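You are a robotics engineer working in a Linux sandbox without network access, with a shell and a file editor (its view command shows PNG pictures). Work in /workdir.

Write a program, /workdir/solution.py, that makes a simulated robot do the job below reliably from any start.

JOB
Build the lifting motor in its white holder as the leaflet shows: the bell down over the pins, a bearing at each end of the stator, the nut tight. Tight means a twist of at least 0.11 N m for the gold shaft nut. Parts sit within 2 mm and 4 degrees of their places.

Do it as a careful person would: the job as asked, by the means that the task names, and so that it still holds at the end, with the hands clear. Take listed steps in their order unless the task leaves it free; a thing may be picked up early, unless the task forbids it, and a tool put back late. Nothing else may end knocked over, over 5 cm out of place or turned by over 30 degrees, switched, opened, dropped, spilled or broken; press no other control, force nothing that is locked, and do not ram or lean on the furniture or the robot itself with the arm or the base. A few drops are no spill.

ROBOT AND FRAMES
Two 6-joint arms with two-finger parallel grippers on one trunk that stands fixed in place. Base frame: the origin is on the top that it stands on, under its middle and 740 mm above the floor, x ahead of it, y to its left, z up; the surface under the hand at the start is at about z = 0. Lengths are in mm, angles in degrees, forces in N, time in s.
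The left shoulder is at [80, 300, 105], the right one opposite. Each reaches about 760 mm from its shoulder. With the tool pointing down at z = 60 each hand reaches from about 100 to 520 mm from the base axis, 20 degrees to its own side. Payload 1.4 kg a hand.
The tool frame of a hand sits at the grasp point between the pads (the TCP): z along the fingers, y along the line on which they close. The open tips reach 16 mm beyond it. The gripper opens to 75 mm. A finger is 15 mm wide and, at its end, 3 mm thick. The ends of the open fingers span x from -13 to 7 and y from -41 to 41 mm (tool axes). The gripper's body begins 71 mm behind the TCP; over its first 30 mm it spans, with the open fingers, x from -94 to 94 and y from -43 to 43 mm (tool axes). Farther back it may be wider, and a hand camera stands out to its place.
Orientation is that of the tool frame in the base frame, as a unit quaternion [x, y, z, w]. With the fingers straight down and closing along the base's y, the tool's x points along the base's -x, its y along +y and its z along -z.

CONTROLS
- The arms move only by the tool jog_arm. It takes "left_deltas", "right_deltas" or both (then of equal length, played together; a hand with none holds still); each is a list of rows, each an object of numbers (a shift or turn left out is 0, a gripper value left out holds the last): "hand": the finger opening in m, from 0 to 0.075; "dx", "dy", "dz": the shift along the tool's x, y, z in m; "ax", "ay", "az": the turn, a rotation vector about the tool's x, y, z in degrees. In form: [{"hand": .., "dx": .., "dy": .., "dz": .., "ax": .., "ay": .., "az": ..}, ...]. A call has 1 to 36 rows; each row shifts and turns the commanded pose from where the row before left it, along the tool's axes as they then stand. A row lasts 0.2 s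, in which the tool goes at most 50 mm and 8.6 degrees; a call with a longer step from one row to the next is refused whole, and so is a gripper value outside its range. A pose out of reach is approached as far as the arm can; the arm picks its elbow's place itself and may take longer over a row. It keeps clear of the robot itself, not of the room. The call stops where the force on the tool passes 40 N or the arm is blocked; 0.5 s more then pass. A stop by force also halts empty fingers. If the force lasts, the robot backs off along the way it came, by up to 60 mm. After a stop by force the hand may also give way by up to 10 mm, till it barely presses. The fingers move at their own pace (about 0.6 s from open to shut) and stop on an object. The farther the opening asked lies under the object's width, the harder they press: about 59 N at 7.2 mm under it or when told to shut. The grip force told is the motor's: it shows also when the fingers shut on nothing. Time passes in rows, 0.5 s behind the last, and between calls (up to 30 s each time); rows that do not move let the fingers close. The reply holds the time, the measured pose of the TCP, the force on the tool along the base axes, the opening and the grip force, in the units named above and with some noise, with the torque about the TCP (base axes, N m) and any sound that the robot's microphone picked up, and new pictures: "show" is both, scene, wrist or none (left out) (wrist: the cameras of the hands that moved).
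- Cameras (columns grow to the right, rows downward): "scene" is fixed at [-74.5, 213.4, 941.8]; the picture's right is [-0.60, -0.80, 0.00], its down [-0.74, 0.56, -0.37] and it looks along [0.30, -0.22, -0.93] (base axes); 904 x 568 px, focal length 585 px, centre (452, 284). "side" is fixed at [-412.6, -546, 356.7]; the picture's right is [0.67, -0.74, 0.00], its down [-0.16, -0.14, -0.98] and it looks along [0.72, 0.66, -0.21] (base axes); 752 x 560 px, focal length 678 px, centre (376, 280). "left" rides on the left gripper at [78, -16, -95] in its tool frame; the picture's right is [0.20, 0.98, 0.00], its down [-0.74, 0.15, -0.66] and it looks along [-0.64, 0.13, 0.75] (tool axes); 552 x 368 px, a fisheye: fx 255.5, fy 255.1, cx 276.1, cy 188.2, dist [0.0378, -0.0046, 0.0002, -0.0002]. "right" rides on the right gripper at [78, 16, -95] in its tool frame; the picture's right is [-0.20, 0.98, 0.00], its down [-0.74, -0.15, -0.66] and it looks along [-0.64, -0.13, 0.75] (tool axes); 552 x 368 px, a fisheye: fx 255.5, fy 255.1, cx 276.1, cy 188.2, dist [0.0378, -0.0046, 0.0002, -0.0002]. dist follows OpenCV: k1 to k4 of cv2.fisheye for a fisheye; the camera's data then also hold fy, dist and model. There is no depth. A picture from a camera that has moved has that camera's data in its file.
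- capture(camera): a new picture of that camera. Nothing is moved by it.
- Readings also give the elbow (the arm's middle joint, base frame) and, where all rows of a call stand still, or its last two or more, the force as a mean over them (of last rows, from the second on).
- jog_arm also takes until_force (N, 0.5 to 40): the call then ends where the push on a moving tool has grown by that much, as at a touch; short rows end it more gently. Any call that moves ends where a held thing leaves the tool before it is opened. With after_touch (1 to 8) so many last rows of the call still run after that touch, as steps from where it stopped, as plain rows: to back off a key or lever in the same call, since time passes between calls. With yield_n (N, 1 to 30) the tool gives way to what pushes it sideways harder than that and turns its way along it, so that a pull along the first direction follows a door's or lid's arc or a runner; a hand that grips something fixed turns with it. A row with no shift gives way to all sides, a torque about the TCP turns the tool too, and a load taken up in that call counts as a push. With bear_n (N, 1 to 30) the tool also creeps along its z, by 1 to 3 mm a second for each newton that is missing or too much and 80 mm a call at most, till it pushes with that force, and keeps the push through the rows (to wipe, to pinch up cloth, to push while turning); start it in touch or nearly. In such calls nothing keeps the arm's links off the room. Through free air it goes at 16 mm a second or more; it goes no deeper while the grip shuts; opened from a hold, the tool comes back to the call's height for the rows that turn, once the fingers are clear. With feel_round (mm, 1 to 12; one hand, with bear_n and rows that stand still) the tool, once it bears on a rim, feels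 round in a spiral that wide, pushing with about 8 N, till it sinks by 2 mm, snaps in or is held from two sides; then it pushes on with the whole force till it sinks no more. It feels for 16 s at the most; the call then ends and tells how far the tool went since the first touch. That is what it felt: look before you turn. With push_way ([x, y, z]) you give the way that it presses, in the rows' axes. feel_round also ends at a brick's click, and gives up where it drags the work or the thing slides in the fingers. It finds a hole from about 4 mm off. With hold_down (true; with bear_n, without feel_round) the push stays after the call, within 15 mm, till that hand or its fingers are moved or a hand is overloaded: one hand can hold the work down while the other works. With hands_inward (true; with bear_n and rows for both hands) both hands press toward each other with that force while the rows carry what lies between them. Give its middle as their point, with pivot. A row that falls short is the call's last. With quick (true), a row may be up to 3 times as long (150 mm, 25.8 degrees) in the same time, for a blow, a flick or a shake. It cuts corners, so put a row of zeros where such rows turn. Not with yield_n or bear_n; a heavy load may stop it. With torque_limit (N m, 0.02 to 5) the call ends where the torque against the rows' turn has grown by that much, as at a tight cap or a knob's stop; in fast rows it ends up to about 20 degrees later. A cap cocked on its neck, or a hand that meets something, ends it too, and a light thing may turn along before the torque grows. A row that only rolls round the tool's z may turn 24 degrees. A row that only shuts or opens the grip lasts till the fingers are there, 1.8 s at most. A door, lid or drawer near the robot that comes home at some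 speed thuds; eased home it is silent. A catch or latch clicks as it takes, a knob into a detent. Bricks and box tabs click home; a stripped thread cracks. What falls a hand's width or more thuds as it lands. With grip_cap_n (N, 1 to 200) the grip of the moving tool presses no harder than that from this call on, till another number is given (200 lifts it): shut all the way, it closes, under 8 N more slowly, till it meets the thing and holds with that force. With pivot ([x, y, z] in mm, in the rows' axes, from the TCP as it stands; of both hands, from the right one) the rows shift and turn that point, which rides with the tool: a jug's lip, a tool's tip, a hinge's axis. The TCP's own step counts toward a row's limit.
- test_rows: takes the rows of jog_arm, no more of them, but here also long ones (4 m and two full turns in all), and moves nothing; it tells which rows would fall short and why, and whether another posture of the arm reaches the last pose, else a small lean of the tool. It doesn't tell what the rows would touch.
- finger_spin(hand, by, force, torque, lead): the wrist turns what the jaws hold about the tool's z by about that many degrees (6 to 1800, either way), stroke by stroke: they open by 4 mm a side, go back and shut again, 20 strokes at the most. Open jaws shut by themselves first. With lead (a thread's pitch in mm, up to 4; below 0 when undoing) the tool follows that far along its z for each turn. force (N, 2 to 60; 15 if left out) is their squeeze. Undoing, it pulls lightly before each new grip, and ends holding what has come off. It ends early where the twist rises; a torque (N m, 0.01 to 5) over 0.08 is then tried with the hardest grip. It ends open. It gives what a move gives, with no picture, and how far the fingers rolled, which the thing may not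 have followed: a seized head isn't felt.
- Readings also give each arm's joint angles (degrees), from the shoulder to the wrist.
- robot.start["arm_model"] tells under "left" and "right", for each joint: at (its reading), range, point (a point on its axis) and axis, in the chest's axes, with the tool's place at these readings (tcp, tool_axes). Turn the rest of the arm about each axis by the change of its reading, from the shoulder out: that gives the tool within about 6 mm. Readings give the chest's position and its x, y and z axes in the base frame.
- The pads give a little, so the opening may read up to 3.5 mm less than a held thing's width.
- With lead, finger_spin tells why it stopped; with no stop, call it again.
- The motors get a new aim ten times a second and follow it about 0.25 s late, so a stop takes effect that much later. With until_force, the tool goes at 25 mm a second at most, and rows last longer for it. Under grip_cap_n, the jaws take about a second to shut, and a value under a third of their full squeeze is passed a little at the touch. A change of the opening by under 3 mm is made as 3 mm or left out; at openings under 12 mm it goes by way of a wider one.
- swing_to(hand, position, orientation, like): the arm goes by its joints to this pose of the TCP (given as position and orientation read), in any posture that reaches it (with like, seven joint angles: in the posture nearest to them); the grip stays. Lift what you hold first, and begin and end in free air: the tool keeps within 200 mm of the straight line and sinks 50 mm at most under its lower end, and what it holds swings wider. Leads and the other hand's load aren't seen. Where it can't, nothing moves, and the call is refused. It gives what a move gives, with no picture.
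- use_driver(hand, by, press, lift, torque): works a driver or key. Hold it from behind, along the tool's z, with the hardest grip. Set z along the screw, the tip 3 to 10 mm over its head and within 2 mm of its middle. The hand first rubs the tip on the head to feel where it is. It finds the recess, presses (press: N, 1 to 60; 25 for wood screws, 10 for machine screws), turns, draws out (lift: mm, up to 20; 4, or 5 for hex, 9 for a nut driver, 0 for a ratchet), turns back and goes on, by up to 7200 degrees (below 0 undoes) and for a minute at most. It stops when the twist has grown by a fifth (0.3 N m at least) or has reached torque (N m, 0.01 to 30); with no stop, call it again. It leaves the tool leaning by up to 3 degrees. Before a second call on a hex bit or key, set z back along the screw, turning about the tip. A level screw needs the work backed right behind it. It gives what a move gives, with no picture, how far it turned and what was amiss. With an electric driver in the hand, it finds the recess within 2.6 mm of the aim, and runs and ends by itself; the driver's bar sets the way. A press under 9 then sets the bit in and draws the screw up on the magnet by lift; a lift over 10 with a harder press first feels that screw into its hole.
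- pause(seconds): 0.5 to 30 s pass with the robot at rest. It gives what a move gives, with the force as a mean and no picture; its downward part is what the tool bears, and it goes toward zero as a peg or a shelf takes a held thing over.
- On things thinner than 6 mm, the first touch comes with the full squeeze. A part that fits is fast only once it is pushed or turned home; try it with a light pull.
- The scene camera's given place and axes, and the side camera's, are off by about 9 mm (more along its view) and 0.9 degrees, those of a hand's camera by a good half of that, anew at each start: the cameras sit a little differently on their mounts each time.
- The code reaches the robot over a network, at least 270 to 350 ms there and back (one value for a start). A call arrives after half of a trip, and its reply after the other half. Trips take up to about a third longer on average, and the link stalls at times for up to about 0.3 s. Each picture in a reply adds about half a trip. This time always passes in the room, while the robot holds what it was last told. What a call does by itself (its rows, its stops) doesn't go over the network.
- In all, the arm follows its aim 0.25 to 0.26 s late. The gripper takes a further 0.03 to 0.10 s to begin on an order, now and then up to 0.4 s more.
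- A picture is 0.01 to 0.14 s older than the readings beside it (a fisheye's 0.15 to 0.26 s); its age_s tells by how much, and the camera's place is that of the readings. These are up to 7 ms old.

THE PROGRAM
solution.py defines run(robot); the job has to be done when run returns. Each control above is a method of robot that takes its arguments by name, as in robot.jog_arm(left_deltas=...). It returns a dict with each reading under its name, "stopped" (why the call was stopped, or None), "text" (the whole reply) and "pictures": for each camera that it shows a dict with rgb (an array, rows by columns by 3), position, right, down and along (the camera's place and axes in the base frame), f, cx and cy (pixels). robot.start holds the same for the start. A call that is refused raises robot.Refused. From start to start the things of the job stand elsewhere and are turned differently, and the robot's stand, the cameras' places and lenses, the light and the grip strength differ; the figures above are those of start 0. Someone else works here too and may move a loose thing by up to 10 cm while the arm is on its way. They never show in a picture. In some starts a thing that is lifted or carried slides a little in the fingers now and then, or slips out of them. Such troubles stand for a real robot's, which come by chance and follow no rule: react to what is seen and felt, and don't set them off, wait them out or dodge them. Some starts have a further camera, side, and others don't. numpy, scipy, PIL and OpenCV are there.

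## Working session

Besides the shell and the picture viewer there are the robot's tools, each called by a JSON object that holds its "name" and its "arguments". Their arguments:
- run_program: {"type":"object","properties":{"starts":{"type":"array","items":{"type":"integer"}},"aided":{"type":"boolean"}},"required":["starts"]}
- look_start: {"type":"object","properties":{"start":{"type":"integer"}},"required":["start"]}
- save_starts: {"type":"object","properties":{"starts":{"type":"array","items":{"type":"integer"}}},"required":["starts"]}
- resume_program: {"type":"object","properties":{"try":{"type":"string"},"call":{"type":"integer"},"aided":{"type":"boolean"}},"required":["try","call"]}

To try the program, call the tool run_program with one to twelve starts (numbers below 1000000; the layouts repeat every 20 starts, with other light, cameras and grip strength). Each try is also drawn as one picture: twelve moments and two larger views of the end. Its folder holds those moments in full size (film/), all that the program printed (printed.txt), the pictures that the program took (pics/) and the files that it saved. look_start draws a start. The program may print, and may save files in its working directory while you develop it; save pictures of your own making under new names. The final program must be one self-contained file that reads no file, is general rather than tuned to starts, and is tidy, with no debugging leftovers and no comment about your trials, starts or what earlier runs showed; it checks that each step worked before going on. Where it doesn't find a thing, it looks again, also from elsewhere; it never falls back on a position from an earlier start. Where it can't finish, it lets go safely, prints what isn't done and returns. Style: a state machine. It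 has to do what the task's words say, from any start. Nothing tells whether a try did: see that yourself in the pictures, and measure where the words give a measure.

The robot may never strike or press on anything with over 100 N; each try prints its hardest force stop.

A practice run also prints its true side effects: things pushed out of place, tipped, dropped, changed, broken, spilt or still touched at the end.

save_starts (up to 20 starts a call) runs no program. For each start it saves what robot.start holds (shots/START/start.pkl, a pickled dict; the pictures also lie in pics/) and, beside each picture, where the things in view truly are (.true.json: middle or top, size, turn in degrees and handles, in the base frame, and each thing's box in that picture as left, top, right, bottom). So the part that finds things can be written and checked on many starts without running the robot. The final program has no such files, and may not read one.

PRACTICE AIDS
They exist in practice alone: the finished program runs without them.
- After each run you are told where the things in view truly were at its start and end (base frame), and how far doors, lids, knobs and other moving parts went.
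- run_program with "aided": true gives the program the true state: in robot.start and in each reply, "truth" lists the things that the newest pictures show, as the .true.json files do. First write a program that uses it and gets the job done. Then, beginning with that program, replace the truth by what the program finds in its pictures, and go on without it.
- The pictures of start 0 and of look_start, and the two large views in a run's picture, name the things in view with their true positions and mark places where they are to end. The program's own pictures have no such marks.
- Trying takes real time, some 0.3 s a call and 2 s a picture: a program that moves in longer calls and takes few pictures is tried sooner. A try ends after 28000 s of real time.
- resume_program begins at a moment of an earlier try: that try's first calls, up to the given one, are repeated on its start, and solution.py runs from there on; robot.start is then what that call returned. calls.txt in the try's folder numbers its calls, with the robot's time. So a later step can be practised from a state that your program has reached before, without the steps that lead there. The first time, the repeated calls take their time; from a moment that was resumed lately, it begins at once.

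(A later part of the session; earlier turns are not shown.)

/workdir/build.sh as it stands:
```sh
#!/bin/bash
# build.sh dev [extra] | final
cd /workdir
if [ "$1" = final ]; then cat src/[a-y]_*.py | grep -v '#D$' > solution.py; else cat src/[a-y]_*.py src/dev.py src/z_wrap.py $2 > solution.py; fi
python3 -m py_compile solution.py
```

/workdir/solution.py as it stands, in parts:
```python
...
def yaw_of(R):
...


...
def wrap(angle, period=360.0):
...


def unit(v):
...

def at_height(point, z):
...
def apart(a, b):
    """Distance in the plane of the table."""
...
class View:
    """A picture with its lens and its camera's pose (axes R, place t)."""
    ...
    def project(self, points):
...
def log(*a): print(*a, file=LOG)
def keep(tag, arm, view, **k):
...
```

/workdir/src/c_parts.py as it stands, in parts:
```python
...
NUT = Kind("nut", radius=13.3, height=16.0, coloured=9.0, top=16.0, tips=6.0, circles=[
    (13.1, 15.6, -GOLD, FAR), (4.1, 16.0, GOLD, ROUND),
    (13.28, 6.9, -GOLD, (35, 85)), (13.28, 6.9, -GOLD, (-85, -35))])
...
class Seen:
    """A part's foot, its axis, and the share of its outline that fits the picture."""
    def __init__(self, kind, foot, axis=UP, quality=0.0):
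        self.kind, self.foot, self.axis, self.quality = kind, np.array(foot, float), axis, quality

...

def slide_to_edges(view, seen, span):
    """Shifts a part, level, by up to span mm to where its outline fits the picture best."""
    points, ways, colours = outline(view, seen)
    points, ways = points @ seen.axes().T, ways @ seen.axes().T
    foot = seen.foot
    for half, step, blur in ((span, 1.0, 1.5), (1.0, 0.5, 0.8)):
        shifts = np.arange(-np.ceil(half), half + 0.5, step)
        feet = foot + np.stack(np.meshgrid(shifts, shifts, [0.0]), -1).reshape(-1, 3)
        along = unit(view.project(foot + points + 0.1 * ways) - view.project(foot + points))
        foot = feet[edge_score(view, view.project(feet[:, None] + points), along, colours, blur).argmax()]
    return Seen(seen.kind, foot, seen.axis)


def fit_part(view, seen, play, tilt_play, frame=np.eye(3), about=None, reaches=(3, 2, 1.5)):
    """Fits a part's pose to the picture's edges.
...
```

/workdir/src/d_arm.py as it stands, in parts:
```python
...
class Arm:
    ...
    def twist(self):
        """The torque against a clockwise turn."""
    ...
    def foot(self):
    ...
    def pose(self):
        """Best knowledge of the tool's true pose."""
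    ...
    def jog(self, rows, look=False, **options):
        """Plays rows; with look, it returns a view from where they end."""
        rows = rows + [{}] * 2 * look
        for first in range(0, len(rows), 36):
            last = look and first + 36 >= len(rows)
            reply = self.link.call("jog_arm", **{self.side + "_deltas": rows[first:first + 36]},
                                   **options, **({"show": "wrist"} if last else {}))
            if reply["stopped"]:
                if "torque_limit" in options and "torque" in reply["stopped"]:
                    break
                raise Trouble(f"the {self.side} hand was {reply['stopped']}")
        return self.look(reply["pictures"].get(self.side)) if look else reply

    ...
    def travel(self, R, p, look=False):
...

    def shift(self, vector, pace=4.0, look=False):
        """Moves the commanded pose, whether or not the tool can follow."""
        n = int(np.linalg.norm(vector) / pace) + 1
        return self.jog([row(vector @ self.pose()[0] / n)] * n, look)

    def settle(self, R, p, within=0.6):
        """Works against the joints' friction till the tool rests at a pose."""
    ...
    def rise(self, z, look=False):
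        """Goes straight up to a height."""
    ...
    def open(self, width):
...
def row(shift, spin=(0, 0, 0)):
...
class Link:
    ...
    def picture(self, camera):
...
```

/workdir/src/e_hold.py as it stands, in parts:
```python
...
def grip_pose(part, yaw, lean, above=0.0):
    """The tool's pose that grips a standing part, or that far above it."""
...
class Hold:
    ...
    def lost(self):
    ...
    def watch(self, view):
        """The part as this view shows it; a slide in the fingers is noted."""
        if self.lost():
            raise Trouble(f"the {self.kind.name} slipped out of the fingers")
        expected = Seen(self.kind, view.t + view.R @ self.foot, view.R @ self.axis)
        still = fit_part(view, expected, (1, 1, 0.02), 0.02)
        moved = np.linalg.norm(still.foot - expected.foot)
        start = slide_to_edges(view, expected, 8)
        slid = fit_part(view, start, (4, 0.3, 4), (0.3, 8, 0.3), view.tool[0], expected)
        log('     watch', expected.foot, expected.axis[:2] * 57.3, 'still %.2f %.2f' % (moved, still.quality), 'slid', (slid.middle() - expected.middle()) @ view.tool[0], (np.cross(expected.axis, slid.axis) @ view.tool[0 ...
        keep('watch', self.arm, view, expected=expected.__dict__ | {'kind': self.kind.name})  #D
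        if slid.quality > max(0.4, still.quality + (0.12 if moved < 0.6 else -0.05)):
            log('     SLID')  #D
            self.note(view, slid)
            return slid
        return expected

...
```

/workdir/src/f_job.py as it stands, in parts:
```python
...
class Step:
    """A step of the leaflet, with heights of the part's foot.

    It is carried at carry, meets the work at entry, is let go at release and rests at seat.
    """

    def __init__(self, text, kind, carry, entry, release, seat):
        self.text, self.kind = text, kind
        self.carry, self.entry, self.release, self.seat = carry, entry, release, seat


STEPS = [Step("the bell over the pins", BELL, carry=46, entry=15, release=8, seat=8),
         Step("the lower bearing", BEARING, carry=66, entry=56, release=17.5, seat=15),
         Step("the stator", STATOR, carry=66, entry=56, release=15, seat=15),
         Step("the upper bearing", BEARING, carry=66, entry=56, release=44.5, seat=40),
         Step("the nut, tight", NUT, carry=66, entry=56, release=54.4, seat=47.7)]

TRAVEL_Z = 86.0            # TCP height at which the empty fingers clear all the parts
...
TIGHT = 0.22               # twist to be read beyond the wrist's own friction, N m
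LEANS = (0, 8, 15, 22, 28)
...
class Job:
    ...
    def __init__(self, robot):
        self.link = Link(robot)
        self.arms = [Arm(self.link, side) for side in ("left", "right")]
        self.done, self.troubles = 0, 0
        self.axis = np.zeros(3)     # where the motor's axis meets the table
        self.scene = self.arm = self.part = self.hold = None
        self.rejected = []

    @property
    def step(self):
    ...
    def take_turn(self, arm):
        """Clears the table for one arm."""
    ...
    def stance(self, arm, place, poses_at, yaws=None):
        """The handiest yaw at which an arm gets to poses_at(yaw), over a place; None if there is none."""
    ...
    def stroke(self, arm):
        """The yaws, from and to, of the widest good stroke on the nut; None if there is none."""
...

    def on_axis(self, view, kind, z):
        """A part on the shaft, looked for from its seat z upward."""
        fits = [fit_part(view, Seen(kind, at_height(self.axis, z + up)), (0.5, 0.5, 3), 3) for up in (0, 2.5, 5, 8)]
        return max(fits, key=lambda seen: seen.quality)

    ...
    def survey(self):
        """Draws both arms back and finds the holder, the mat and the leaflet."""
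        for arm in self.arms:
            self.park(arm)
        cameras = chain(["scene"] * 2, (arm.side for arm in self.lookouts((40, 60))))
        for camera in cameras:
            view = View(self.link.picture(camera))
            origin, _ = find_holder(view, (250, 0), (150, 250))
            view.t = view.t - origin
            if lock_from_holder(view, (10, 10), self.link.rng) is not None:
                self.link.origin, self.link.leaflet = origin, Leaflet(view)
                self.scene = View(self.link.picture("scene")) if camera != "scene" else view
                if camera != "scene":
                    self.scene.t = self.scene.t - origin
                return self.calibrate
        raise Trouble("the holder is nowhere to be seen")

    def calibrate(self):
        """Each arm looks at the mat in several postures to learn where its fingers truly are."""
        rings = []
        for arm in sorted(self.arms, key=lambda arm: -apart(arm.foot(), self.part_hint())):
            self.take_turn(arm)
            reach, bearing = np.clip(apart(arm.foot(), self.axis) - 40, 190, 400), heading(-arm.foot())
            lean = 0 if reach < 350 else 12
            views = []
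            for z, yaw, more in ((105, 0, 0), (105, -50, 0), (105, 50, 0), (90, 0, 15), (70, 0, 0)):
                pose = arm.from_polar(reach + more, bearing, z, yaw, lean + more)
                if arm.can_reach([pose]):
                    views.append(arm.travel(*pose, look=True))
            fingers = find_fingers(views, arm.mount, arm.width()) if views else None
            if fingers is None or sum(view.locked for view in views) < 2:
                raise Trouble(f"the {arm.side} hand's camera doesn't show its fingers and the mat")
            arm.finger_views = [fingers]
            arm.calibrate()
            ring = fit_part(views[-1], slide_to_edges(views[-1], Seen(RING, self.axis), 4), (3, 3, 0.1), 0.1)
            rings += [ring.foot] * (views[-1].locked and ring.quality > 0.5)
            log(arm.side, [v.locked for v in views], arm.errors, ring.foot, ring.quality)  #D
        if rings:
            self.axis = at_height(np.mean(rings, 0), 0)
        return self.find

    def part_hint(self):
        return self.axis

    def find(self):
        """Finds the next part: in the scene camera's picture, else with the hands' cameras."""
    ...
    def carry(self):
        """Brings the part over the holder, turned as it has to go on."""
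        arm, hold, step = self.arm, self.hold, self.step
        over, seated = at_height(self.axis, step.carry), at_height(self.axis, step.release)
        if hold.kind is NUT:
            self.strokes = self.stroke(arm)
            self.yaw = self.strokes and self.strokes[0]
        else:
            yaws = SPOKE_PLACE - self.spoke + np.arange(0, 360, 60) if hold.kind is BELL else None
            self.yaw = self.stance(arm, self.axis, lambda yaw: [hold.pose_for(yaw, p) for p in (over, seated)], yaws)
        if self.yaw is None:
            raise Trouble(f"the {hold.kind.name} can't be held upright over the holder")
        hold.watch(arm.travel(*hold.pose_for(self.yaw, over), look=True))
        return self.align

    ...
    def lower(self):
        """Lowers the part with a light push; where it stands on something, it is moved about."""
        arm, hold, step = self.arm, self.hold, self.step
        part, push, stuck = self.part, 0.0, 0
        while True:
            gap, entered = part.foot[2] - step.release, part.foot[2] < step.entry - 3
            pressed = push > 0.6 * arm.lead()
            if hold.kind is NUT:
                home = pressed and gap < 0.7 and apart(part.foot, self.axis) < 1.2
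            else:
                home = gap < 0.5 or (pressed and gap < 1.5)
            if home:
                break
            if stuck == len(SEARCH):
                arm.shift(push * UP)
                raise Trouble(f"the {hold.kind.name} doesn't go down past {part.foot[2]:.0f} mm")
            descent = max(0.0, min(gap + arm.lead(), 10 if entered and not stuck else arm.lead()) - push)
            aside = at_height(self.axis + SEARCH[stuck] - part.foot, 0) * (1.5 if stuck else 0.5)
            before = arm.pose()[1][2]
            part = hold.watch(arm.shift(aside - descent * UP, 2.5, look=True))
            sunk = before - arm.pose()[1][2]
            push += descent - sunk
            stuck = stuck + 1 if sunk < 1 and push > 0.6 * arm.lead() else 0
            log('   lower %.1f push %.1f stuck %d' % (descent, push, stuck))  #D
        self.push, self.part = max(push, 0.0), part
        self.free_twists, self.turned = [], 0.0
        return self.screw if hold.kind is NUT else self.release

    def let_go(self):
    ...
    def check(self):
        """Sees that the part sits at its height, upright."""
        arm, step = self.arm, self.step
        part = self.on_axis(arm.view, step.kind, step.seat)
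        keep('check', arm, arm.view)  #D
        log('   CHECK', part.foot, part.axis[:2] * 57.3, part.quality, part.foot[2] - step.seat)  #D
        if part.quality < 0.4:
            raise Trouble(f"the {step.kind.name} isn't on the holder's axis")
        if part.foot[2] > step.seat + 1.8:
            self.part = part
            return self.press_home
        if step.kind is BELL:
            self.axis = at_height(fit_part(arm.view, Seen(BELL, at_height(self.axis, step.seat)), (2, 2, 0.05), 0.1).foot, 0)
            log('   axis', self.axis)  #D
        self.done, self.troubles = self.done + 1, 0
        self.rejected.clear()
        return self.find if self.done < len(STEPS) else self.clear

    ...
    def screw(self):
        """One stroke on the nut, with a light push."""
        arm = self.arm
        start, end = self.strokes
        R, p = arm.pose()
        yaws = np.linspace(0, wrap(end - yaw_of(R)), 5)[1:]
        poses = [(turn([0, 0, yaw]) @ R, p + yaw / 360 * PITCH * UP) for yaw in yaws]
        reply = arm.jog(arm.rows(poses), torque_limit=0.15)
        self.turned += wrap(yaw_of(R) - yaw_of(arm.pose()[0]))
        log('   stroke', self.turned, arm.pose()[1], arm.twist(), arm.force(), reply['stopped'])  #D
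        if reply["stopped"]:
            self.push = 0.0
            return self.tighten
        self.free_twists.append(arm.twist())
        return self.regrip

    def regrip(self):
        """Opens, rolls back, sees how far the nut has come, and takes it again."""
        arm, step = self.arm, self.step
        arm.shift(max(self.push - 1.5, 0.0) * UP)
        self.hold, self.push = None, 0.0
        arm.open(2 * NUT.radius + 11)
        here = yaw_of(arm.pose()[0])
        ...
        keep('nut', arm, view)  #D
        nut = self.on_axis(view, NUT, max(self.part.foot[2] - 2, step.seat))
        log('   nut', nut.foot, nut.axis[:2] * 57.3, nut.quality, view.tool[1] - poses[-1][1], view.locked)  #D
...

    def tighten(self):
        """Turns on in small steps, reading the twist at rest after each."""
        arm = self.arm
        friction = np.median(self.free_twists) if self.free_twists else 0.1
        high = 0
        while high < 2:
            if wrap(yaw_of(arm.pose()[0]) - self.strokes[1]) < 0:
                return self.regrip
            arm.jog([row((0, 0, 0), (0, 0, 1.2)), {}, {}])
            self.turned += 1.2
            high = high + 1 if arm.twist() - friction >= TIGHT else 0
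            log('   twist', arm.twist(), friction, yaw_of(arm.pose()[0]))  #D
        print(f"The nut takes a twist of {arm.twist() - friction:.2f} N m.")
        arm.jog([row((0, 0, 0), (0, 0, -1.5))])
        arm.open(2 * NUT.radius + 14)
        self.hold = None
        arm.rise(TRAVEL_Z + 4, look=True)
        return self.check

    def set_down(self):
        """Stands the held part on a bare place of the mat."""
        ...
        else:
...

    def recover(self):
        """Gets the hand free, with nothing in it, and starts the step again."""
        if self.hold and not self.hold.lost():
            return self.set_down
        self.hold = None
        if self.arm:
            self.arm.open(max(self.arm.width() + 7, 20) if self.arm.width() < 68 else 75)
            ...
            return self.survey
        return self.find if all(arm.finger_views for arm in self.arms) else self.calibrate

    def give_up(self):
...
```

View /workdir/pics/m.png

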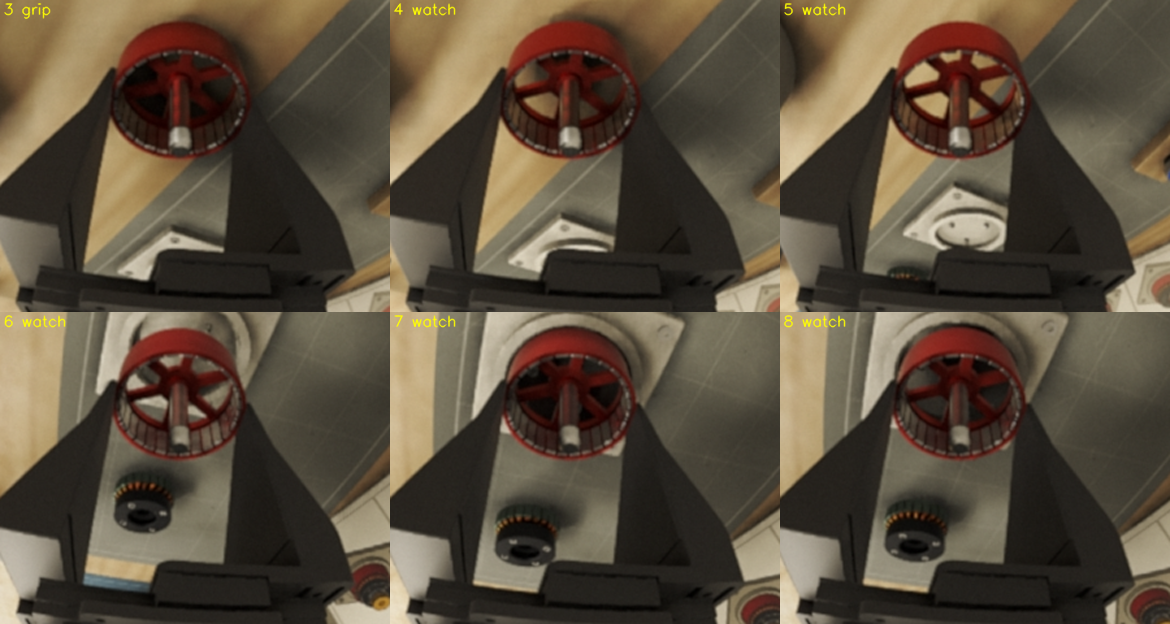

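```bash
cd /workdir && python3 - <<'EOF'
import re
def sub(f, a, b, n=1):
    s=open(f).read()
    assert s.count(a)>=1, (f,a)
    open(f,'w').write(s.replace(a,b) if n==0 else s.replace(a,b,n))
# slide search in any plane
sub('src/c_parts.py','''def slide_to_edges(view, seen, span):
    """Shifts a part, level, by up to span mm to where its outline fits the picture best."""''','''def slide_to_edges(view, seen, span, plane=np.eye(3)[:2]):
    """Shifts a part in a plane, by up to span mm, to where its outline fits the picture best."""''')
sub('src/c_parts.py','''np.stack(np.meshgrid(shifts, shifts, [0.0]), -1).reshape(-1, 3)
        along = unit(view.project(foot + points + 0.1''','''np.stack(np.meshgrid(shifts, shifts), -1).reshape(-1, 2) @ plane
        along = unit(view.project(foot + points + 0.1''')
s=open('src/e_hold.py').read()
a=s.index("        start = slide_to_edges(view, expected, 8)"); b=s.index("        log('     watch'")
s=s[:a]+'''        start = slide_to_edges(view, expected, 14, view.tool[0].T[::2])
        slid = fit_part(view, start, (4, 0.3, 8), (0.3, 4, 0.3), view.tool[0], expected)
'''+s[b:]
s=s.replace("if slid.quality > max(0.4, still.quality + (0.12 if moved < 0.6 else -0.05)):","if slid.quality > max(0.4, still.quality + (0.15 if moved < 0.8 else 0)):")
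open('src/e_hold.py','w').write(s)

sub('src/d_arm.py','''                if "torque_limit" in options and "torque" in reply["stopped"]:
                    break
''','''                if "until_force" in options or ("torque_limit" in options and "torque" in reply["stopped"]):
                    break
''')
sub('src/d_arm.py','''    def shift(self, vector, pace=4.0, look=False):''','''    def shift(self, vector, pace=4.0, look=False, **options):''')
sub('src/d_arm.py','''* n, look)

    def settle''','''* n, look, **options)

    def settle''')
f='src/f_job.py'
sub(f,'''    It is carried at carry, meets the work at entry, is let go at release and rests at seat.
    """

    def __init__(self, text, kind, carry, entry, release, seat):
        self.text, self.kind = text, kind
''','''    It is carried at carry, meets the work at entry, is let go at release (up to slack higher
    where the hand gets no farther) and rests at seat.
    """

    def __init__(self, text, kind, carry, entry, release, slack, seat):
        self.text, self.kind, self.slack = text, kind, slack
''')
sub(f,'release=8, seat=8','release=8, slack=1.5, seat=8')
sub(f,'release=17.5, seat=15','release=17.5, slack=3, seat=15')
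sub(f,'release=15, seat=15','release=15, slack=2, seat=15')
sub(f,'release=44.5, seat=40','release=44.5, slack=4, seat=40')
sub(f,'release=54.4, seat=47.7','release=54.4, slack=0.8, seat=47.7')
sub(f,'''                home = pressed and gap < 0.7 and apart(part.foot, self.axis) < 1.2
            else:
                home = gap < 0.5 or (pressed and gap < 1.5)''','''                home = pressed and gap < step.slack and apart(part.foot, self.axis) < 1.2
            else:
                home = gap < 0.5 or (pressed and gap < step.slack)''')
sub(f,'''        self.rejected = []

''','''        self.rejected = []          # places where a part seemed to be and was not
        self.yaw = self.lean = 0.0  # the working hand's attitude
        self.passing = False        # whether the part is only being brought into reach
        self.spoke = 0.0            # a spoke of the held bell, from the hand's yaw
        self.push = 0.0             # how far the command lies below the hand that presses
        self.strokes, self.turned, self.free_twists = None, 0.0, []

''')
sub(f,'''    def part_hint(self):
        return self.axis

''','')
sub(f,'self.part_hint()','self.axis')
sub(f,'''                self.scene = View(self.link.picture("scene")) if camera != "scene" else view
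                if camera != "scene":
                    self.scene.t = self.scene.t - origin
                return self.calibrate''','''                if camera != "scene":
                    view = View(self.link.picture("scene"))
                    view.t = view.t - origin
                self.scene = view
                return self.calibrate''')
sub(f,'''    def on_axis(self, view, kind, z):
        """A part on the shaft, looked for from its seat z upward."""
        fits = [fit_part(view, Seen(kind, at_height(self.axis, z + up)), (0.5, 0.5, 3), 3) for up in (0, 2.5, 5, 8)]
''','''    def on_axis(self, view, lowest=None):
        """The step's part on the motor's axis, at any height from its seat upward."""
        step = self.step
        heights = np.arange(step.seat if lowest is None else lowest, step.entry + 1, 2.5)
        fits = [fit_part(view, Seen(step.kind, at_height(self.axis, z)), (0.5, 0.5, 3), 3) for z in heights]
''')
sub(f,'self.on_axis(arm.view, step.kind, step.seat)','self.on_axis(arm.view)')
sub(f,'self.on_axis(view, NUT, max(self.part.foot[2] - 2, step.seat))','self.on_axis(view)')
sub(f,'''    def on_axis(self, view, lowest=None):''','''    def on_axis(self, view):''')
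sub(f,'''        heights = np.arange(step.seat if lowest is None else lowest, step.entry + 1, 2.5)
''','''        heights = np.arange(step.seat, step.entry + 1, 2.5)
''')
s=open(f).read()
a=s.index("    def tighten(self):"); b=s.index("    def set_down(self):")
s=s[:a]+'''    def tighten(self):
        """Turns on in small steps, reading the twist at rest after each."""
        arm = self.arm
        friction = np.median(self.free_twists) if self.free_twists else 0.1
        twists = []
        while len(twists) < 2 or min(twists[-2:]) < TIGHT:
            if wrap(yaw_of(arm.pose()[0]) - self.strokes[1]) < -8 or (len(twists) > 8 and max(twists[-3:]) < 0.07):
                return self.regrip
            arm.jog([row((0, 0, 0), (0, 0, 1.2)), {}, {}])
            self.turned += 1.2
            twists.append(arm.twist() - friction)
            log('   twist', arm.twist(), friction, yaw_of(arm.pose()[0]))  #D
        print(f"The nut takes a twist of {min(twists[-2:]):.2f} N m.")
        arm.jog([row((0, 0, 0), (0, 0, -1.5))])
        arm.open(2 * NUT.radius + 14)
        self.hold = None
        arm.rise(TRAVEL_Z + 4, look=True)
        return self.check

'''+s[b:]
s=s.replace('''        return self.find if all(arm.finger_views for arm in self.arms) else self.calibrate
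''','''        return self.review if all(arm.finger_views for arm in self.arms) else self.calibrate

    def review(self):
        """Looks whether the step's part is on the motor's axis after all."""
        step = self.step
        seated = Seen(step.kind, at_height(self.axis, step.release))
        for self.lean in LEANS:
            for arm in sorted(self.arms, key=lambda arm: apart(arm.foot(), self.axis)):
                def poses_at(yaw):
                    R, p = grip_pose(seated, yaw, self.lean)
                    return [(R, at_height(p, TRAVEL_Z + 4)), (R, p)]

                self.yaw = self.stance(arm, self.axis, poses_at)
                if self.yaw is not None:
                    self.take_turn(arm)
                    arm.open(2 * step.kind.radius + 14)
                    self.part = self.on_axis(arm.travel(*poses_at(self.yaw)[0], look=True))
                    keep('review', arm, arm.view)  #D
                    log('   review', self.part.foot, self.part.quality)  #D
                    if self.part.quality < 0.42:
                        return self.find
                    if step.kind is not NUT:
                        return self.check
                    self.strokes = self.stroke(arm)
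                    if self.strokes:
                        return self.regrip
        return self.find
''')
s=s.replace('''        if self.hold and not self.hold.lost():
            return self.set_down
        self.hold = None
''','''        if self.hold and not self.hold.lost():
            return self.set_down
        self.hold, self.push = None, 0.0
''')
s=s.replace('''        self.free_twists, self.turned = [], 0.0
        return self.screw if hold.kind is NUT else self.release
''','''        if hold.kind is NUT:
            self.hold, self.turned = None, 0.0
            return self.screw
        return self.release
''')
s=s.replace('''        self.hold, self.push = None, 0.0
        arm.open(2 * NUT.radius + 11)''','''        self.push = 0.0
        arm.open(2 * NUT.radius + 11)''')
s=s.replace('''        arm.open(2 * NUT.radius + 14)
        self.hold = None
''','''        arm.open(2 * NUT.radius + 14)
''')
open(f,'w').write(s)
EOF
./build.sh dev && sed -i 's/"""Dummy"""//' solution.py && echo ok
```

```text
ok
```

{"name": "run_program", "arguments": {"starts": [1,2,3,4,5,6]}}

```text
start 1: the program ran to its end; ended at 474 s after 279 calls; force stops 7, the hardest at 52 N; side effects: none; picture: runs/016_start1/film.png
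truly, at the start (base frame, mm): red motor bell middle [93.0, 73.0, 24.0], turned -113.0 degrees; ball bearing middle [190.0, 231.0, 24.0], turned -98.0 degrees; wound stator middle [208.0, -164.0, 16.0], turned 92.0 degrees; ball bearing middle [177.0, 132.0, 24.0], turned -98.0 degrees; gold shaft nut middle [184.0, 182.0, 28.0], turned 82.0 degrees; green cell middle [234.0, -461.0, 41.0], turned 90.0 degrees; green cell middle [234.0, -507.0, 41.0], turned 90.0 degrees; green cell middle [234.0, -553.0, 41.0], turned 90.0 degrees; wooden cell rack middle [234.0, -530.0, 15.0], turned -90.0 degrees; green cell middle [234.0, -599.0, 41.0], turned 90.0 degrees; silver thumb nut middle [154.0, -595.0, 8.0], turned 90.0 degrees; spring clamp middle [481.0, 439.0, 13.0], turned 125.0 degrees; bearing peg board middle [184.0, 182.0, 13.0], turned -98.0 degrees; leaflet middle [354.0, -211.0, 133.0], turned -92.0 degrees; white pack shell middle [199.0, -730.0, 49.0], turned -90.0 degrees; leaflet middle [488.0, -730.0, 133.0], turned -90.0 degrees
truly, at the end (base frame, mm): red motor bell middle [184.0, -60.0, 32.0], turned -151.0 degrees; ball bearing middle [204.0, 249.0, 24.0], turned -73.0 degrees; wound stator middle [208.0, -164.0, 16.0], turned 92.0 degrees; ball bearing middle [233.0, 153.0, 24.0], turned -87.0 degrees; gold shaft nut middle [218.0, 201.0, 28.0], turned 74.0 degrees; green cell middle [234.0, -461.0, 41.0], turned 90.0 degrees; green cell middle [234.0, -507.0, 41.0], turned 90.0 degrees; green cell middle [234.0, -553.0, 41.0], turned 90.0 degrees; wooden cell rack middle [234.0, -530.0, 15.0], turned -90.0 degrees; bearing peg board middle [218.0, 201.0, 13.0], turned -74.0 degrees; silver thumb nut middle [154.0, -595.0, 8.0], turned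 90.0 degrees; leaflet middle [355.0, -212.0, 133.0], turned -92.0 degrees; spring clamp middle [481.0, 439.0, 13.0], turned 125.0 degrees; white pack shell middle [199.0, -730.0, 49.0], turned -90.0 degrees; leaflet middle [488.0, -730.0, 133.0], turned -90.0 degrees
grip: the left hand was stopped in row 1 (left hand): the force on the tool passed its limit at 40 N (the readings are from after the stop); the commanded pose is now the measured one
grip: the left hand was stopped in row 1 (left hand): the force on the tool passed its limit at 41 N (the readings are from after the stop); the commanded pose is now the measured one
grip: the left hand was stopped in row 1 (left hand): the force on the tool passed its limit at 43 N (the readings are from after the stop); the commanded pose is now the measured one
grip: the left hand was stopped in row 2 (left hand): the force on the tool passed its limit at 43 N (the readings are from after the stop); the commanded pose is now the measured one
grip: the left hand was stopped in row 2 (left hand): the force on the tool passed its limit at 52 N (the readings are from after the stop); the commanded pose is now the measured one
grip: the left hand was stopped in row 2 (left hand): the force on the tool passed its limit at 50 N (the readings are from after the stop); the commanded pose is now the measured one
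grip: the left hand was stopped in row 2 (left hand): the force on the tool passed its limit at 50 N (the readings are from after the stop); the commanded pose is now the measured one
Not done: the lower bearing; the stator; the upper bearing; the nut, tight

start 2: the program ran to its end; ended at 687 s after 371 calls; force stops 0; side effects: none; picture: runs/016_start2/film.png
truly, at the start (base frame, mm): red motor bell middle [179.0, 102.0, 24.0], turned -45.0 degrees; ball bearing middle [373.0, 274.0, 24.0], turned -80.0 degrees; wound stator middle [344.0, -200.0, 16.0], turned 129.0 degrees; ball bearing middle [390.0, 175.0, 24.0], turned -80.0 degrees; gold shaft nut middle [382.0, 224.0, 28.0], turned 100.0 degrees; bearing peg board middle [382.0, 224.0, 13.0], turned -80.0 degrees; green cell middle [334.0, -411.0, 41.0], turned 90.0 degrees; green cell middle [334.0, -457.0, 41.0], turned 90.0 degrees; wooden cell rack middle [334.0, -480.0, 15.0], turned -90.0 degrees; green cell middle [334.0, -503.0, 41.0], turned 90.0 degrees; green cell middle [334.0, -549.0, 41.0], turned 90.0 degrees; spring clamp middle [581.0, 489.0, 13.0], turned 125.0 degrees; silver thumb nut middle [254.0, -545.0, 8.0], turned 90.0 degrees; leaflet middle [605.0, 62.0, 133.0], turned -84.0 degrees; white pack shell middle [299.0, -680.0, 49.0], turned -90.0 degrees; leaflet middle [588.0, -680.0, 133.0], turned -90.0 degrees
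truly, at the end (base frame, mm): red motor bell middle [284.0, -10.0, 32.0], turned -104.0 degrees; ball bearing middle [284.0, -10.0, 43.0], turned -146.0 degrees; wound stator middle [284.0, -9.0, 31.0], turned 152.0 degrees; ball bearing middle [284.0, -10.0, 19.0], turned -123.0 degrees; gold shaft nut middle [284.0, -10.0, 56.0], turned 121.0 degrees; green cell middle [334.0, -411.0, 41.0], turned 90.0 degrees; green cell middle [334.0, -457.0, 41.0], turned 90.0 degrees; green cell middle [334.0, -503.0, 41.0], turned 90.0 degrees; wooden cell rack middle [334.0, -480.0, 15.0], turned -90.0 degrees; silver thumb nut middle [254.0, -545.0, 8.0], turned 90.0 degrees; green cell middle [334.0, -549.0, 41.0], turned 90.0 degrees; white pack shell middle [299.0, -680.0, 49.0], turned -90.0 degrees; bearing peg board middle [382.0, 224.0, 13.0], turned -80.0 degrees; spring clamp middle [581.0, 489.0, 13.0], turned 125.0 degrees
The nut takes a twist of 0.44 N m.
The motor is built and the nut is tight.

start 3: the program ran to its end; ended at 697 s after 361 calls; force stops 0; side effects: none; picture: runs/016_start3/film.png
truly, at the start (base frame, mm): red motor bell middle [118.0, -67.0, 24.0], turned 41.0 degrees; ball bearing middle [114.0, 119.0, 24.0], turned -57.0 degrees; wound stator middle [287.0, -134.0, 16.0], turned -45.0 degrees; ball bearing middle [169.0, 35.0, 24.0], turned -57.0 degrees; gold shaft nut middle [141.0, 77.0, 28.0], turned 123.0 degrees; leaflet middle [513.0, -238.0, 133.0], turned -95.0 degrees; spring clamp middle [481.0, 339.0, 13.0], turned 125.0 degrees; green cell middle [234.0, -561.0, 41.0], turned 90.0 degrees; bearing peg board middle [141.0, 77.0, 13.0], turned -57.0 degrees; green cell middle [234.0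, -607.0, 41.0], turned 90.0 degrees; wooden cell rack middle [234.0, -630.0, 15.0], turned -90.0 degrees; green cell middle [234.0, -653.0, 41.0], turned 90.0 degrees; green cell middle [234.0, -699.0, 41.0], turned 90.0 degrees
truly, at the end (base frame, mm): red motor bell middle [184.0, -160.0, 32.0], turned 16.0 degrees; ball bearing middle [184.0, -160.0, 43.0], turned -129.0 degrees; wound stator middle [184.0, -160.0, 31.0], turned -68.0 degrees; ball bearing middle [184.0, -160.0, 19.0], turned -115.0 degrees; gold shaft nut middle [184.0, -160.0, 56.0], turned 148.0 degrees; green cell middle [234.0, -561.0, 41.0], turned 90.0 degrees; green cell middle [234.0, -607.0, 41.0], turned 90.0 degrees; wooden cell rack middle [234.0, -630.0, 15.0], turned -90.0 degrees; green cell middle [234.0, -653.0, 41.0], turned 90.0 degrees; green cell middle [234.0, -699.0, 41.0], turned 90.0 degrees; silver thumb nut middle [154.0, -695.0, 8.0], turned 90.0 degrees; spring clamp middle [481.0, 339.0, 13.0], turned 125.0 degrees; bearing peg board middle [141.0, 77.0, 13.0], turned -57.0 degrees; leaflet middle [513.0, -238.0, 133.0], turned -95.0 degrees; white pack shell middle [199.0, -830.0, 49.0], turned -90.0 degrees
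survey: the left hand was stopped in row 9 (left hand): the arm was blocked (forearm on something outside); the commanded pose is now the measured one
survey: the left hand was stopped in row 4 (left hand): the arm was blocked (hand on something outside); the commanded pose is now the measured one
survey: the left hand was stopped in row 4 (left hand): the arm was blocked (forearm on something outside); the commanded pose is now the measured one
survey: the left hand was stopped in row 4 (left hand): the arm was blocked (forearm on something outside); the commanded pose is now the measured one
The nut takes a twist of 0.25 N m.
The motor is built and the nut is tight.

start 4: the program ran to its end; ended at 180 s after 161 calls; force stops 0; side effects: none; picture: runs/016_start4/film.png
truly, at the start (base frame, mm): red motor bell middle [262.0, 63.0, 24.0], turned 8.0 degrees; ball bearing middle [319.0, 258.0, 24.0], turned -122.0 degrees; wound stator middle [160.0, -202.0, 16.0], turned -153.0 degrees; ball bearing middle [265.0, 174.0, 24.0], turned -122.0 degrees; gold shaft nut middle [292.0, 216.0, 28.0], turned 58.0 degrees; bearing peg board middle [292.0, 216.0, 13.0], turned -122.0 degrees; green cell middle [334.0, -461.0, 41.0], turned 90.0 degrees; green cell middle [334.0, -507.0, 41.0], turned 90.0 degrees; leaflet middle [561.0, -100.0, 133.0], turned -91.0 degrees; spring clamp middle [581.0, 439.0, 13.0], turned 125.0 degrees; wooden cell rack middle [334.0, -530.0, 15.0], turned -90.0 degrees; green cell middle [334.0, -553.0, 41.0], turned 90.0 degrees; green cell middle [334.0, -599.0, 41.0], turned 90.0 degrees; silver thumb nut middle [254.0, -595.0, 8.0], turned 90.0 degrees
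truly, at the end (base frame, mm): red motor bell middle [284.0, -61.0, 32.0], turned -91.0 degrees; ball bearing middle [319.0, 258.0, 24.0], turned -122.0 degrees; wound stator middle [160.0, -202.0, 16.0], turned -153.0 degrees; ball bearing middle [265.0, 174.0, 24.0], turned -122.0 degrees; gold shaft nut middle [292.0, 216.0, 28.0], turned 58.0 degrees; green cell middle [334.0, -461.0, 41.0], turned 90.0 degrees; green cell middle [334.0, -507.0, 41.0], turned 90.0 degrees; green cell middle [334.0, -553.0, 41.0], turned 90.0 degrees; wooden cell rack middle [334.0, -530.0, 15.0], turned -90.0 degrees; silver thumb nut middle [254.0, -595.0, 8.0], turned 90.0 degrees; green cell middle [334.0, -599.0, 41.0], turned 90.0 degrees; leaflet middle [561.0, -100.0, 133.0], turned -91.0 degrees; bearing peg board middle [292.0, 216.0, 13.0], turned -122.0 degrees; white pack shell middle [299.0, -730.0, 49.0], turned -90.0 degrees
find: the left hand can't reach [-76. 482. 150.]
find: the left hand can't reach [-76. 482. 150.]
find: the left hand can't reach [-76. 482. 150.]
find: the left hand can't reach [-76. 482. 150.]
find: the left hand can't reach [-76. 482. 150.]
find: the left hand can't reach [-76. 482. 150.]
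find: the left hand can't reach [-76. 482. 150.]
clear: the left hand can't reach [-76. 482. 150.]
clear: the left hand can't reach [-76. 482. 150.]
Not done: the lower bearing; the stator; the upper bearing; the nut, tight

start 5: the program ran to its end; ended at 721 s after 390 calls; force stops 0; side effects: none; picture: runs/016_start5/film.png
truly, at the start (base frame, mm): red motor bell middle [230.0, 127.0, 24.0], turned 174.0 degrees; ball bearing middle [248.0, 305.0, 24.0], turned -62.0 degrees; wound stator middle [68.0, -86.0, 16.0], turned -150.0 degrees; ball bearing middle [295.0, 216.0, 24.0], turned -62.0 degrees; gold shaft nut middle [272.0, 261.0, 28.0], turned 118.0 degrees; green cell middle [234.0, -411.0, 41.0], turned 90.0 degrees; bearing peg board middle [272.0, 261.0, 13.0], turned -62.0 degrees; leaflet middle [414.0, -141.0, 133.0], turned -79.0 degrees; green cell middle [234.0, -457.0, 41.0], turned 90.0 degrees; wooden cell rack middle [234.0, -480.0, 15.0], turned -90.0 degrees; green cell middle [234.0, -503.0, 41.0], turned 90.0 degrees; spring clamp middle [481.0, 489.0, 13.0], turned 125.0 degrees; green cell middle [234.0, -549.0, 41.0], turned 90.0 degrees; silver thumb nut middle [154.0, -545.0, 8.0], turned 90.0 degrees; white pack shell middle [199.0, -680.0, 49.0], turned -90.0 degrees; leaflet middle [488.0, -680.0, 133.0], turned -90.0 degrees
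truly, at the end (base frame, mm): red motor bell middle [184.0, -10.0, 32.0], turned -164.0 degrees; ball bearing middle [184.0, -10.0, 43.0], turned -155.0 degrees; wound stator middle [184.0, -10.0, 31.0], turned -124.0 degrees; ball bearing middle [184.0, -10.0, 19.0], turned -128.0 degrees; gold shaft nut middle [184.0, -10.0, 56.0], turned 86.0 degrees; green cell middle [234.0, -457.0, 41.0], turned 90.0 degrees; green cell middle [234.0, -411.0, 41.0], turned 90.0 degrees; green cell middle [234.0, -503.0, 41.0], turned 90.0 degrees; wooden cell rack middle [234.0, -480.0, 15.0], turned -90.0 degrees; green cell middle [234.0, -549.0, 41.0], turned 90.0 degrees; silver thumb nut middle [154.0, -545.0, 8.0], turned 90.0 degrees; bearing peg board middle [272.0, 260.0, 13.0], turned -62.0 degrees; white pack shell middle [199.0, -680.0, 49.0], turned -90.0 degrees; spring clamp middle [481.0, 489.0, 13.0], turned 125.0 degrees; leaflet middle [488.0, -680.0, 133.0], turned -90.0 degrees; leaflet middle [414.0, -141.0, 133.0], turned -79.0 degrees
The nut takes a twist of 0.29 N m.
The motor is built and the nut is tight.

start 6: the program ran to its end; ended at 780 s after 496 calls; force stops 0; side effects: none; picture: runs/016_start6/film.png
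truly, at the start (base frame, mm): red motor bell middle [121.0, -88.0, 24.0], turned -59.0 degrees; ball bearing middle [386.0, 183.0, 24.0], turned -109.0 degrees; wound stator middle [392.0, -254.0, 16.0], turned -138.0 degrees; ball bearing middle [355.0, 88.0, 24.0], turned -109.0 degrees; gold shaft nut middle [371.0, 135.0, 28.0], turned 71.0 degrees; bearing peg board middle [371.0, 135.0, 13.0], turned -109.0 degrees; spring clamp middle [581.0, 389.0, 13.0], turned 125.0 degrees; green cell middle [334.0, -511.0, 41.0], turned 90.0 degrees; leaflet middle [583.0, -120.0, 133.0], turned -96.0 degrees; green cell middle [334.0, -557.0, 41.0], turned 90.0 degrees; wooden cell rack middle [334.0, -580.0, 15.0], turned -90.0 degrees; green cell middle [334.0, -603.0, 41.0], turned 90.0 degrees; green cell middle [334.0, -649.0, 41.0], turned 90.0 degrees; silver thumb nut middle [254.0, -645.0, 8.0], turned 90.0 degrees
truly, at the end (base frame, mm): red motor bell middle [284.0, -110.0, 32.0], turned -164.0 degrees; ball bearing middle [284.0, -110.0, 43.0], turned -177.0 degrees; wound stator middle [284.0, -110.0, 31.0], turned -173.0 degrees; ball bearing middle [284.0, -110.0, 19.0], turned -163.0 degrees; gold shaft nut middle [284.0, -110.0, 56.0], turned 57.0 degrees; green cell middle [334.0, -511.0, 41.0], turned 90.0 degrees; green cell middle [334.0, -557.0, 41.0], turned 90.0 degrees; wooden cell rack middle [334.0, -580.0, 15.0], turned -90.0 degrees; green cell middle [334.0, -603.0, 41.0], turned 90.0 degrees; silver thumb nut middle [254.0, -645.0, 8.0], turned 90.0 degrees; green cell middle [334.0, -649.0, 41.0], turned 90.0 degrees; bearing peg board middle [369.0, 136.0, 13.0], turned -108.0 degrees; white pack shell middle [299.0, -780.0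, 49.0], turned -90.0 degrees; spring clamp middle [581.0, 389.0, 13.0], turned 125.0 degrees
The nut takes a twist of 0.24 N m.
The motor is built and the nut is tight.
```

```bash
cd /workdir; grep -v 'watch\|lower [0-9]' runs/016_start1/log.txt | sed -n 1,60p | cut -c1-220; echo ------; grep -v 'watch\|lower [0-9]' runs/016_start4/log.txt | sed -n 1,40p | cut -c1-220; echo; grep -c SLID runs/016*/log.txt; grep -B1 SLID runs/016*/log.txt | cut -c1-200
```

```text
   0.0 survey 0
   7.7 calibrate 5
left [False, True, True, True, True] [ -3.29   1.44  -1.97  -0.99   2.76  -1.61 -37.66   6.33   1.12   2.49   0.32   0.37  -3.22   4.37   3.5 ] [-0.86  7.87  0.  ] 0.25
right [False, True, True, True, True] [  0.    -0.03   0.    -2.42  -0.87  -2.42  -7.11 -11.27  -1.81  -0.35  -0.59  -0.33   1.21   0.02   0.78] [ 0.02 -0.12  0.02] 0.7625
  62.1 find 27
   found [(array([-91.5, 132.6,   0. ]), 0.59)]
  69.0 plan 30
   plan right lean 0 yaw 20.0 80.66245577862276 [ 0.02 -0.12  8.  ]
  69.0 approach 32
   near [(array([-91.2, 132.6,   0. ]), 0.93)] True
  78.1 grip 34
   pre [-91.25 132.52   0.05] 0.84375 [ 1.44 -0.78 -1.4 ] True
   pre [-91.23 132.44   0.06] 0.75 [-0.52 -0.37  0.8 ] True
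   gripped [-91.62 132.54   0.07] 0.75 56.7 [-91.55 132.06  27.16]
  95.8 lift 49
 101.3 carry 51
 105.1 align 53
   spokes off 1.6039436993099656
   spokes off 1.428398759962331
   spokes off 1.5677629874722534
   spokes off 1.2592443819829633
 137.2 release 78
 143.2 check 81
   CHECK [0.3  0.73 6.95] [-0.48 -1.27] 0.8375 -1.047420824645421
   axis [-0.2  -0.16  0.  ]
 143.2 find 81
   found [(array([ -6.6, 191.8,  20. ]), 0.93), (array([  6.3, 291.1,  20. ]), 0.79), (array([  7.7, 294. ,   0. ]), 0.82), (array([ -5.5, 193.1,   0. ]), 0.79), (array([  55.3, -327.8,   -0. ]), 0.46)]
 149.1 plan 84
   plan left lean 0 yaw 0.0 -111.0518135983368 [-0.2  -0.16 17.5 ]
 149.1 approach 86
   near [(array([  6.4, 317.4,  20. ]), 1.0), (array([ -7.1, 217.7,  20. ]), 1.0)] True
 158.1 plan 88
   plan left lean 0 yaw 0.0 -131.05181359833682 [-0.2  -0.16 17.5 ]
 158.1 approach 90
   near [(array([ -7. , 219.4,  20. ]), 1.0), (array([  6.6, 319.2,  20. ]), 1.0)] True
 161.1 grip 91
   pre [ -6.95 219.25  20.01] 1.0 [ 0.51 -0.91  2.61] True
   pre [ -7.04 216.9   20.  ] 1.0 [0.1  0.21 2.39] True
TROUBLE the left hand was stopped in row 1 (left hand): the force on the tool passed its limit at 40 N (the readings are from after the stop); the commanded pose is now the measured one
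 191.9 recover 119
 195.9 review 121
   review [ 0.29  0.37 39.36] 0.19672131147540983
 210.5 find 132
   found [(array([ 15.7, 295.2,  20. ]), 0.82), (array([ -5.1, 198.1,  20. ]), 0.79), (array([ 17.4, 298.1,   0. ]), 0.74), (array([ -4. , 199.8,   0. ]), 0.74)]
 216.6 plan 135
   plan left lean 0 yaw -40.0 -131.05181359833682 [-0.2  -0.16 17.5 ]
 216.6 approach 137
   near [(array([ 15.9, 321.1,  20. ]), 1.0), (array([ -5.1, 223.9,  20. ]), 0.98)] True
 225.5 plan 139
   plan left lean 0 yaw 40.0 -131.05181359833682 [-0.2  -0.16 17.5 ]
 225.5 approach 141
   near [(array([ 15.8, 345.9,  20. ]), 1.0), (array([ -5. , 248.1,  20. ]), 1.0)] True
 231.5 plan 142
   plan left lean 0 yaw -60.0 -131.05181359833682 [-0.2  -0.16 17.5 ]
 231.5 approach 144
   near [(array([ 19.9, 326.8,  20. ]), 1.0), (array([ -2.2, 233.5,  20. ]), 0.56)] False
 237.2 plan 145
   plan left lean 0 yaw -40.0 -131.05181359833682 [-0.2  -0.16 17.5 ]
 237.2 approach 147
   near [(array([ 16.7, 337.4,  20. ]), 1.0), (array([ -5.6, 241.8,  20. ]), 1.0), (array([ -2.3, 222.4,   0. ]), 0.56)] True
------
   0.0 survey 0
   7.7 calibrate 5
left [True, True, True, True, True] [ -0.27  -0.1    0.23  -1.91  -1.38  -0.76 -23.52  12.36  -2.06   0.23  -0.34   0.58  -0.     1.8   -3.1 ] [-0.09 -0.09  0.01] 0.8125
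right [True, True, True, True, True] [ 0.25 -0.11  0.64  2.54  0.93 -1.17 -2.6  15.68 -2.99  0.02  0.18  0.39  3.07 -3.89  4.74] [0.04 0.04 0.01] 0.7875
  56.9 find 27
   found [(array([-21.5, 123.6,   0. ]), 0.89)]
  63.2 plan 30
   plan left lean 0 yaw 0.0 21.09141523983653 [-0.03 -0.03  8.  ]
  63.2 approach 32
   near [(array([-22.5, 123.4,  -0. ]), 0.92)] True
  70.2 grip 34
   pre [-22.54 123.45  -0.03] 0.8875 [ 0.88 -1.08  0.07] True
   pre [-22.59 123.33  -0.04] 0.83125 [ 0.25 -0.62 -0.85] True
   gripped [-22.86 123.12  -0.05] 0.7375 56.4 [-22.27 122.68  24.75]
  78.3 lift 41
  83.7 carry 43
  88.7 align 45
   spokes off 0.6111459391527099
   spokes off 0.470041312394585
 106.1 release 59
 112.0 check 62
   CHECK [ 0.22 -0.66  8.15] [-0.05 -0.01] 0.89375 0.14672929005634927
   axis [ 0.15 -0.73  0.  ]
 112.0 find 62
TROUBLE the left hand can't reach [-76. 482. 150.]
 113.5 recover 63
 115.8 review 65
   review [ 0.21 -0.96 51.38] 0.29508196721311475
 123.0 find 78
TROUBLE the left hand can't reach [-76. 482. 150.]
 124.7 recover 79
 126.8 review 81
   review [ 0.57 -1.18 51.11] 0.39344262295081966
 133.6 find 94
TROUBLE the left hand can't reach [-76. 482. 150.]
 135.3 recover 95
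 137.7 review 97
   review [ 0.49 -1.05 51.3 ] 0.26229508196721313
 144.5 find 110
TROUBLE the left hand can't reach [-76. 482. 150.]

runs/016_start1/log.txt:0
runs/016_start2/log.txt:0
runs/016_start3/log.txt:1
runs/016_start4/log.txt:0
runs/016_start5/log.txt:0
runs/016_start6/log.txt:3
runs/016_start3/log.txt-     watch [-70.52 279.36  31.9 ] [0.06 0.04] still 0.02 0.77 slid [ 0.18  0.1  -0.57] -3.3 1.00 [-0.44 -4.4  -1.96] 20.2
runs/016_start3/log.txt:     SLID
--
runs/016_start6/log.txt-     watch [-238.48   22.17   11.44] [ 0.8  -0.27] still 0.13 0.61 slid [ 0.74 -0.04 -1.48] 1.2 0.79 [ 0.24  0.2  -2.74] 56.6
runs/016_start6/log.txt:     SLID
--
runs/016_start6/log.txt-     watch [100.71 292.42  59.41] [ 0.71 -0.12] still 0.21 0.56 slid [ 0.03 -0.11 -0.4 ] -2.1 0.79 [-0.84  0.94 -1.65] 20.7
runs/016_start6/log.txt:     SLID
--
runs/016_start6/log.txt-     watch [ 0.73  0.17 56.79] [0.01 0.  ] still 0.11 0.70 slid [-1.35  0.04  1.32] 0.5 0.91 [-0.13  0.48  0.79] 25.2
runs/016_start6/log.txt:     SLID
```

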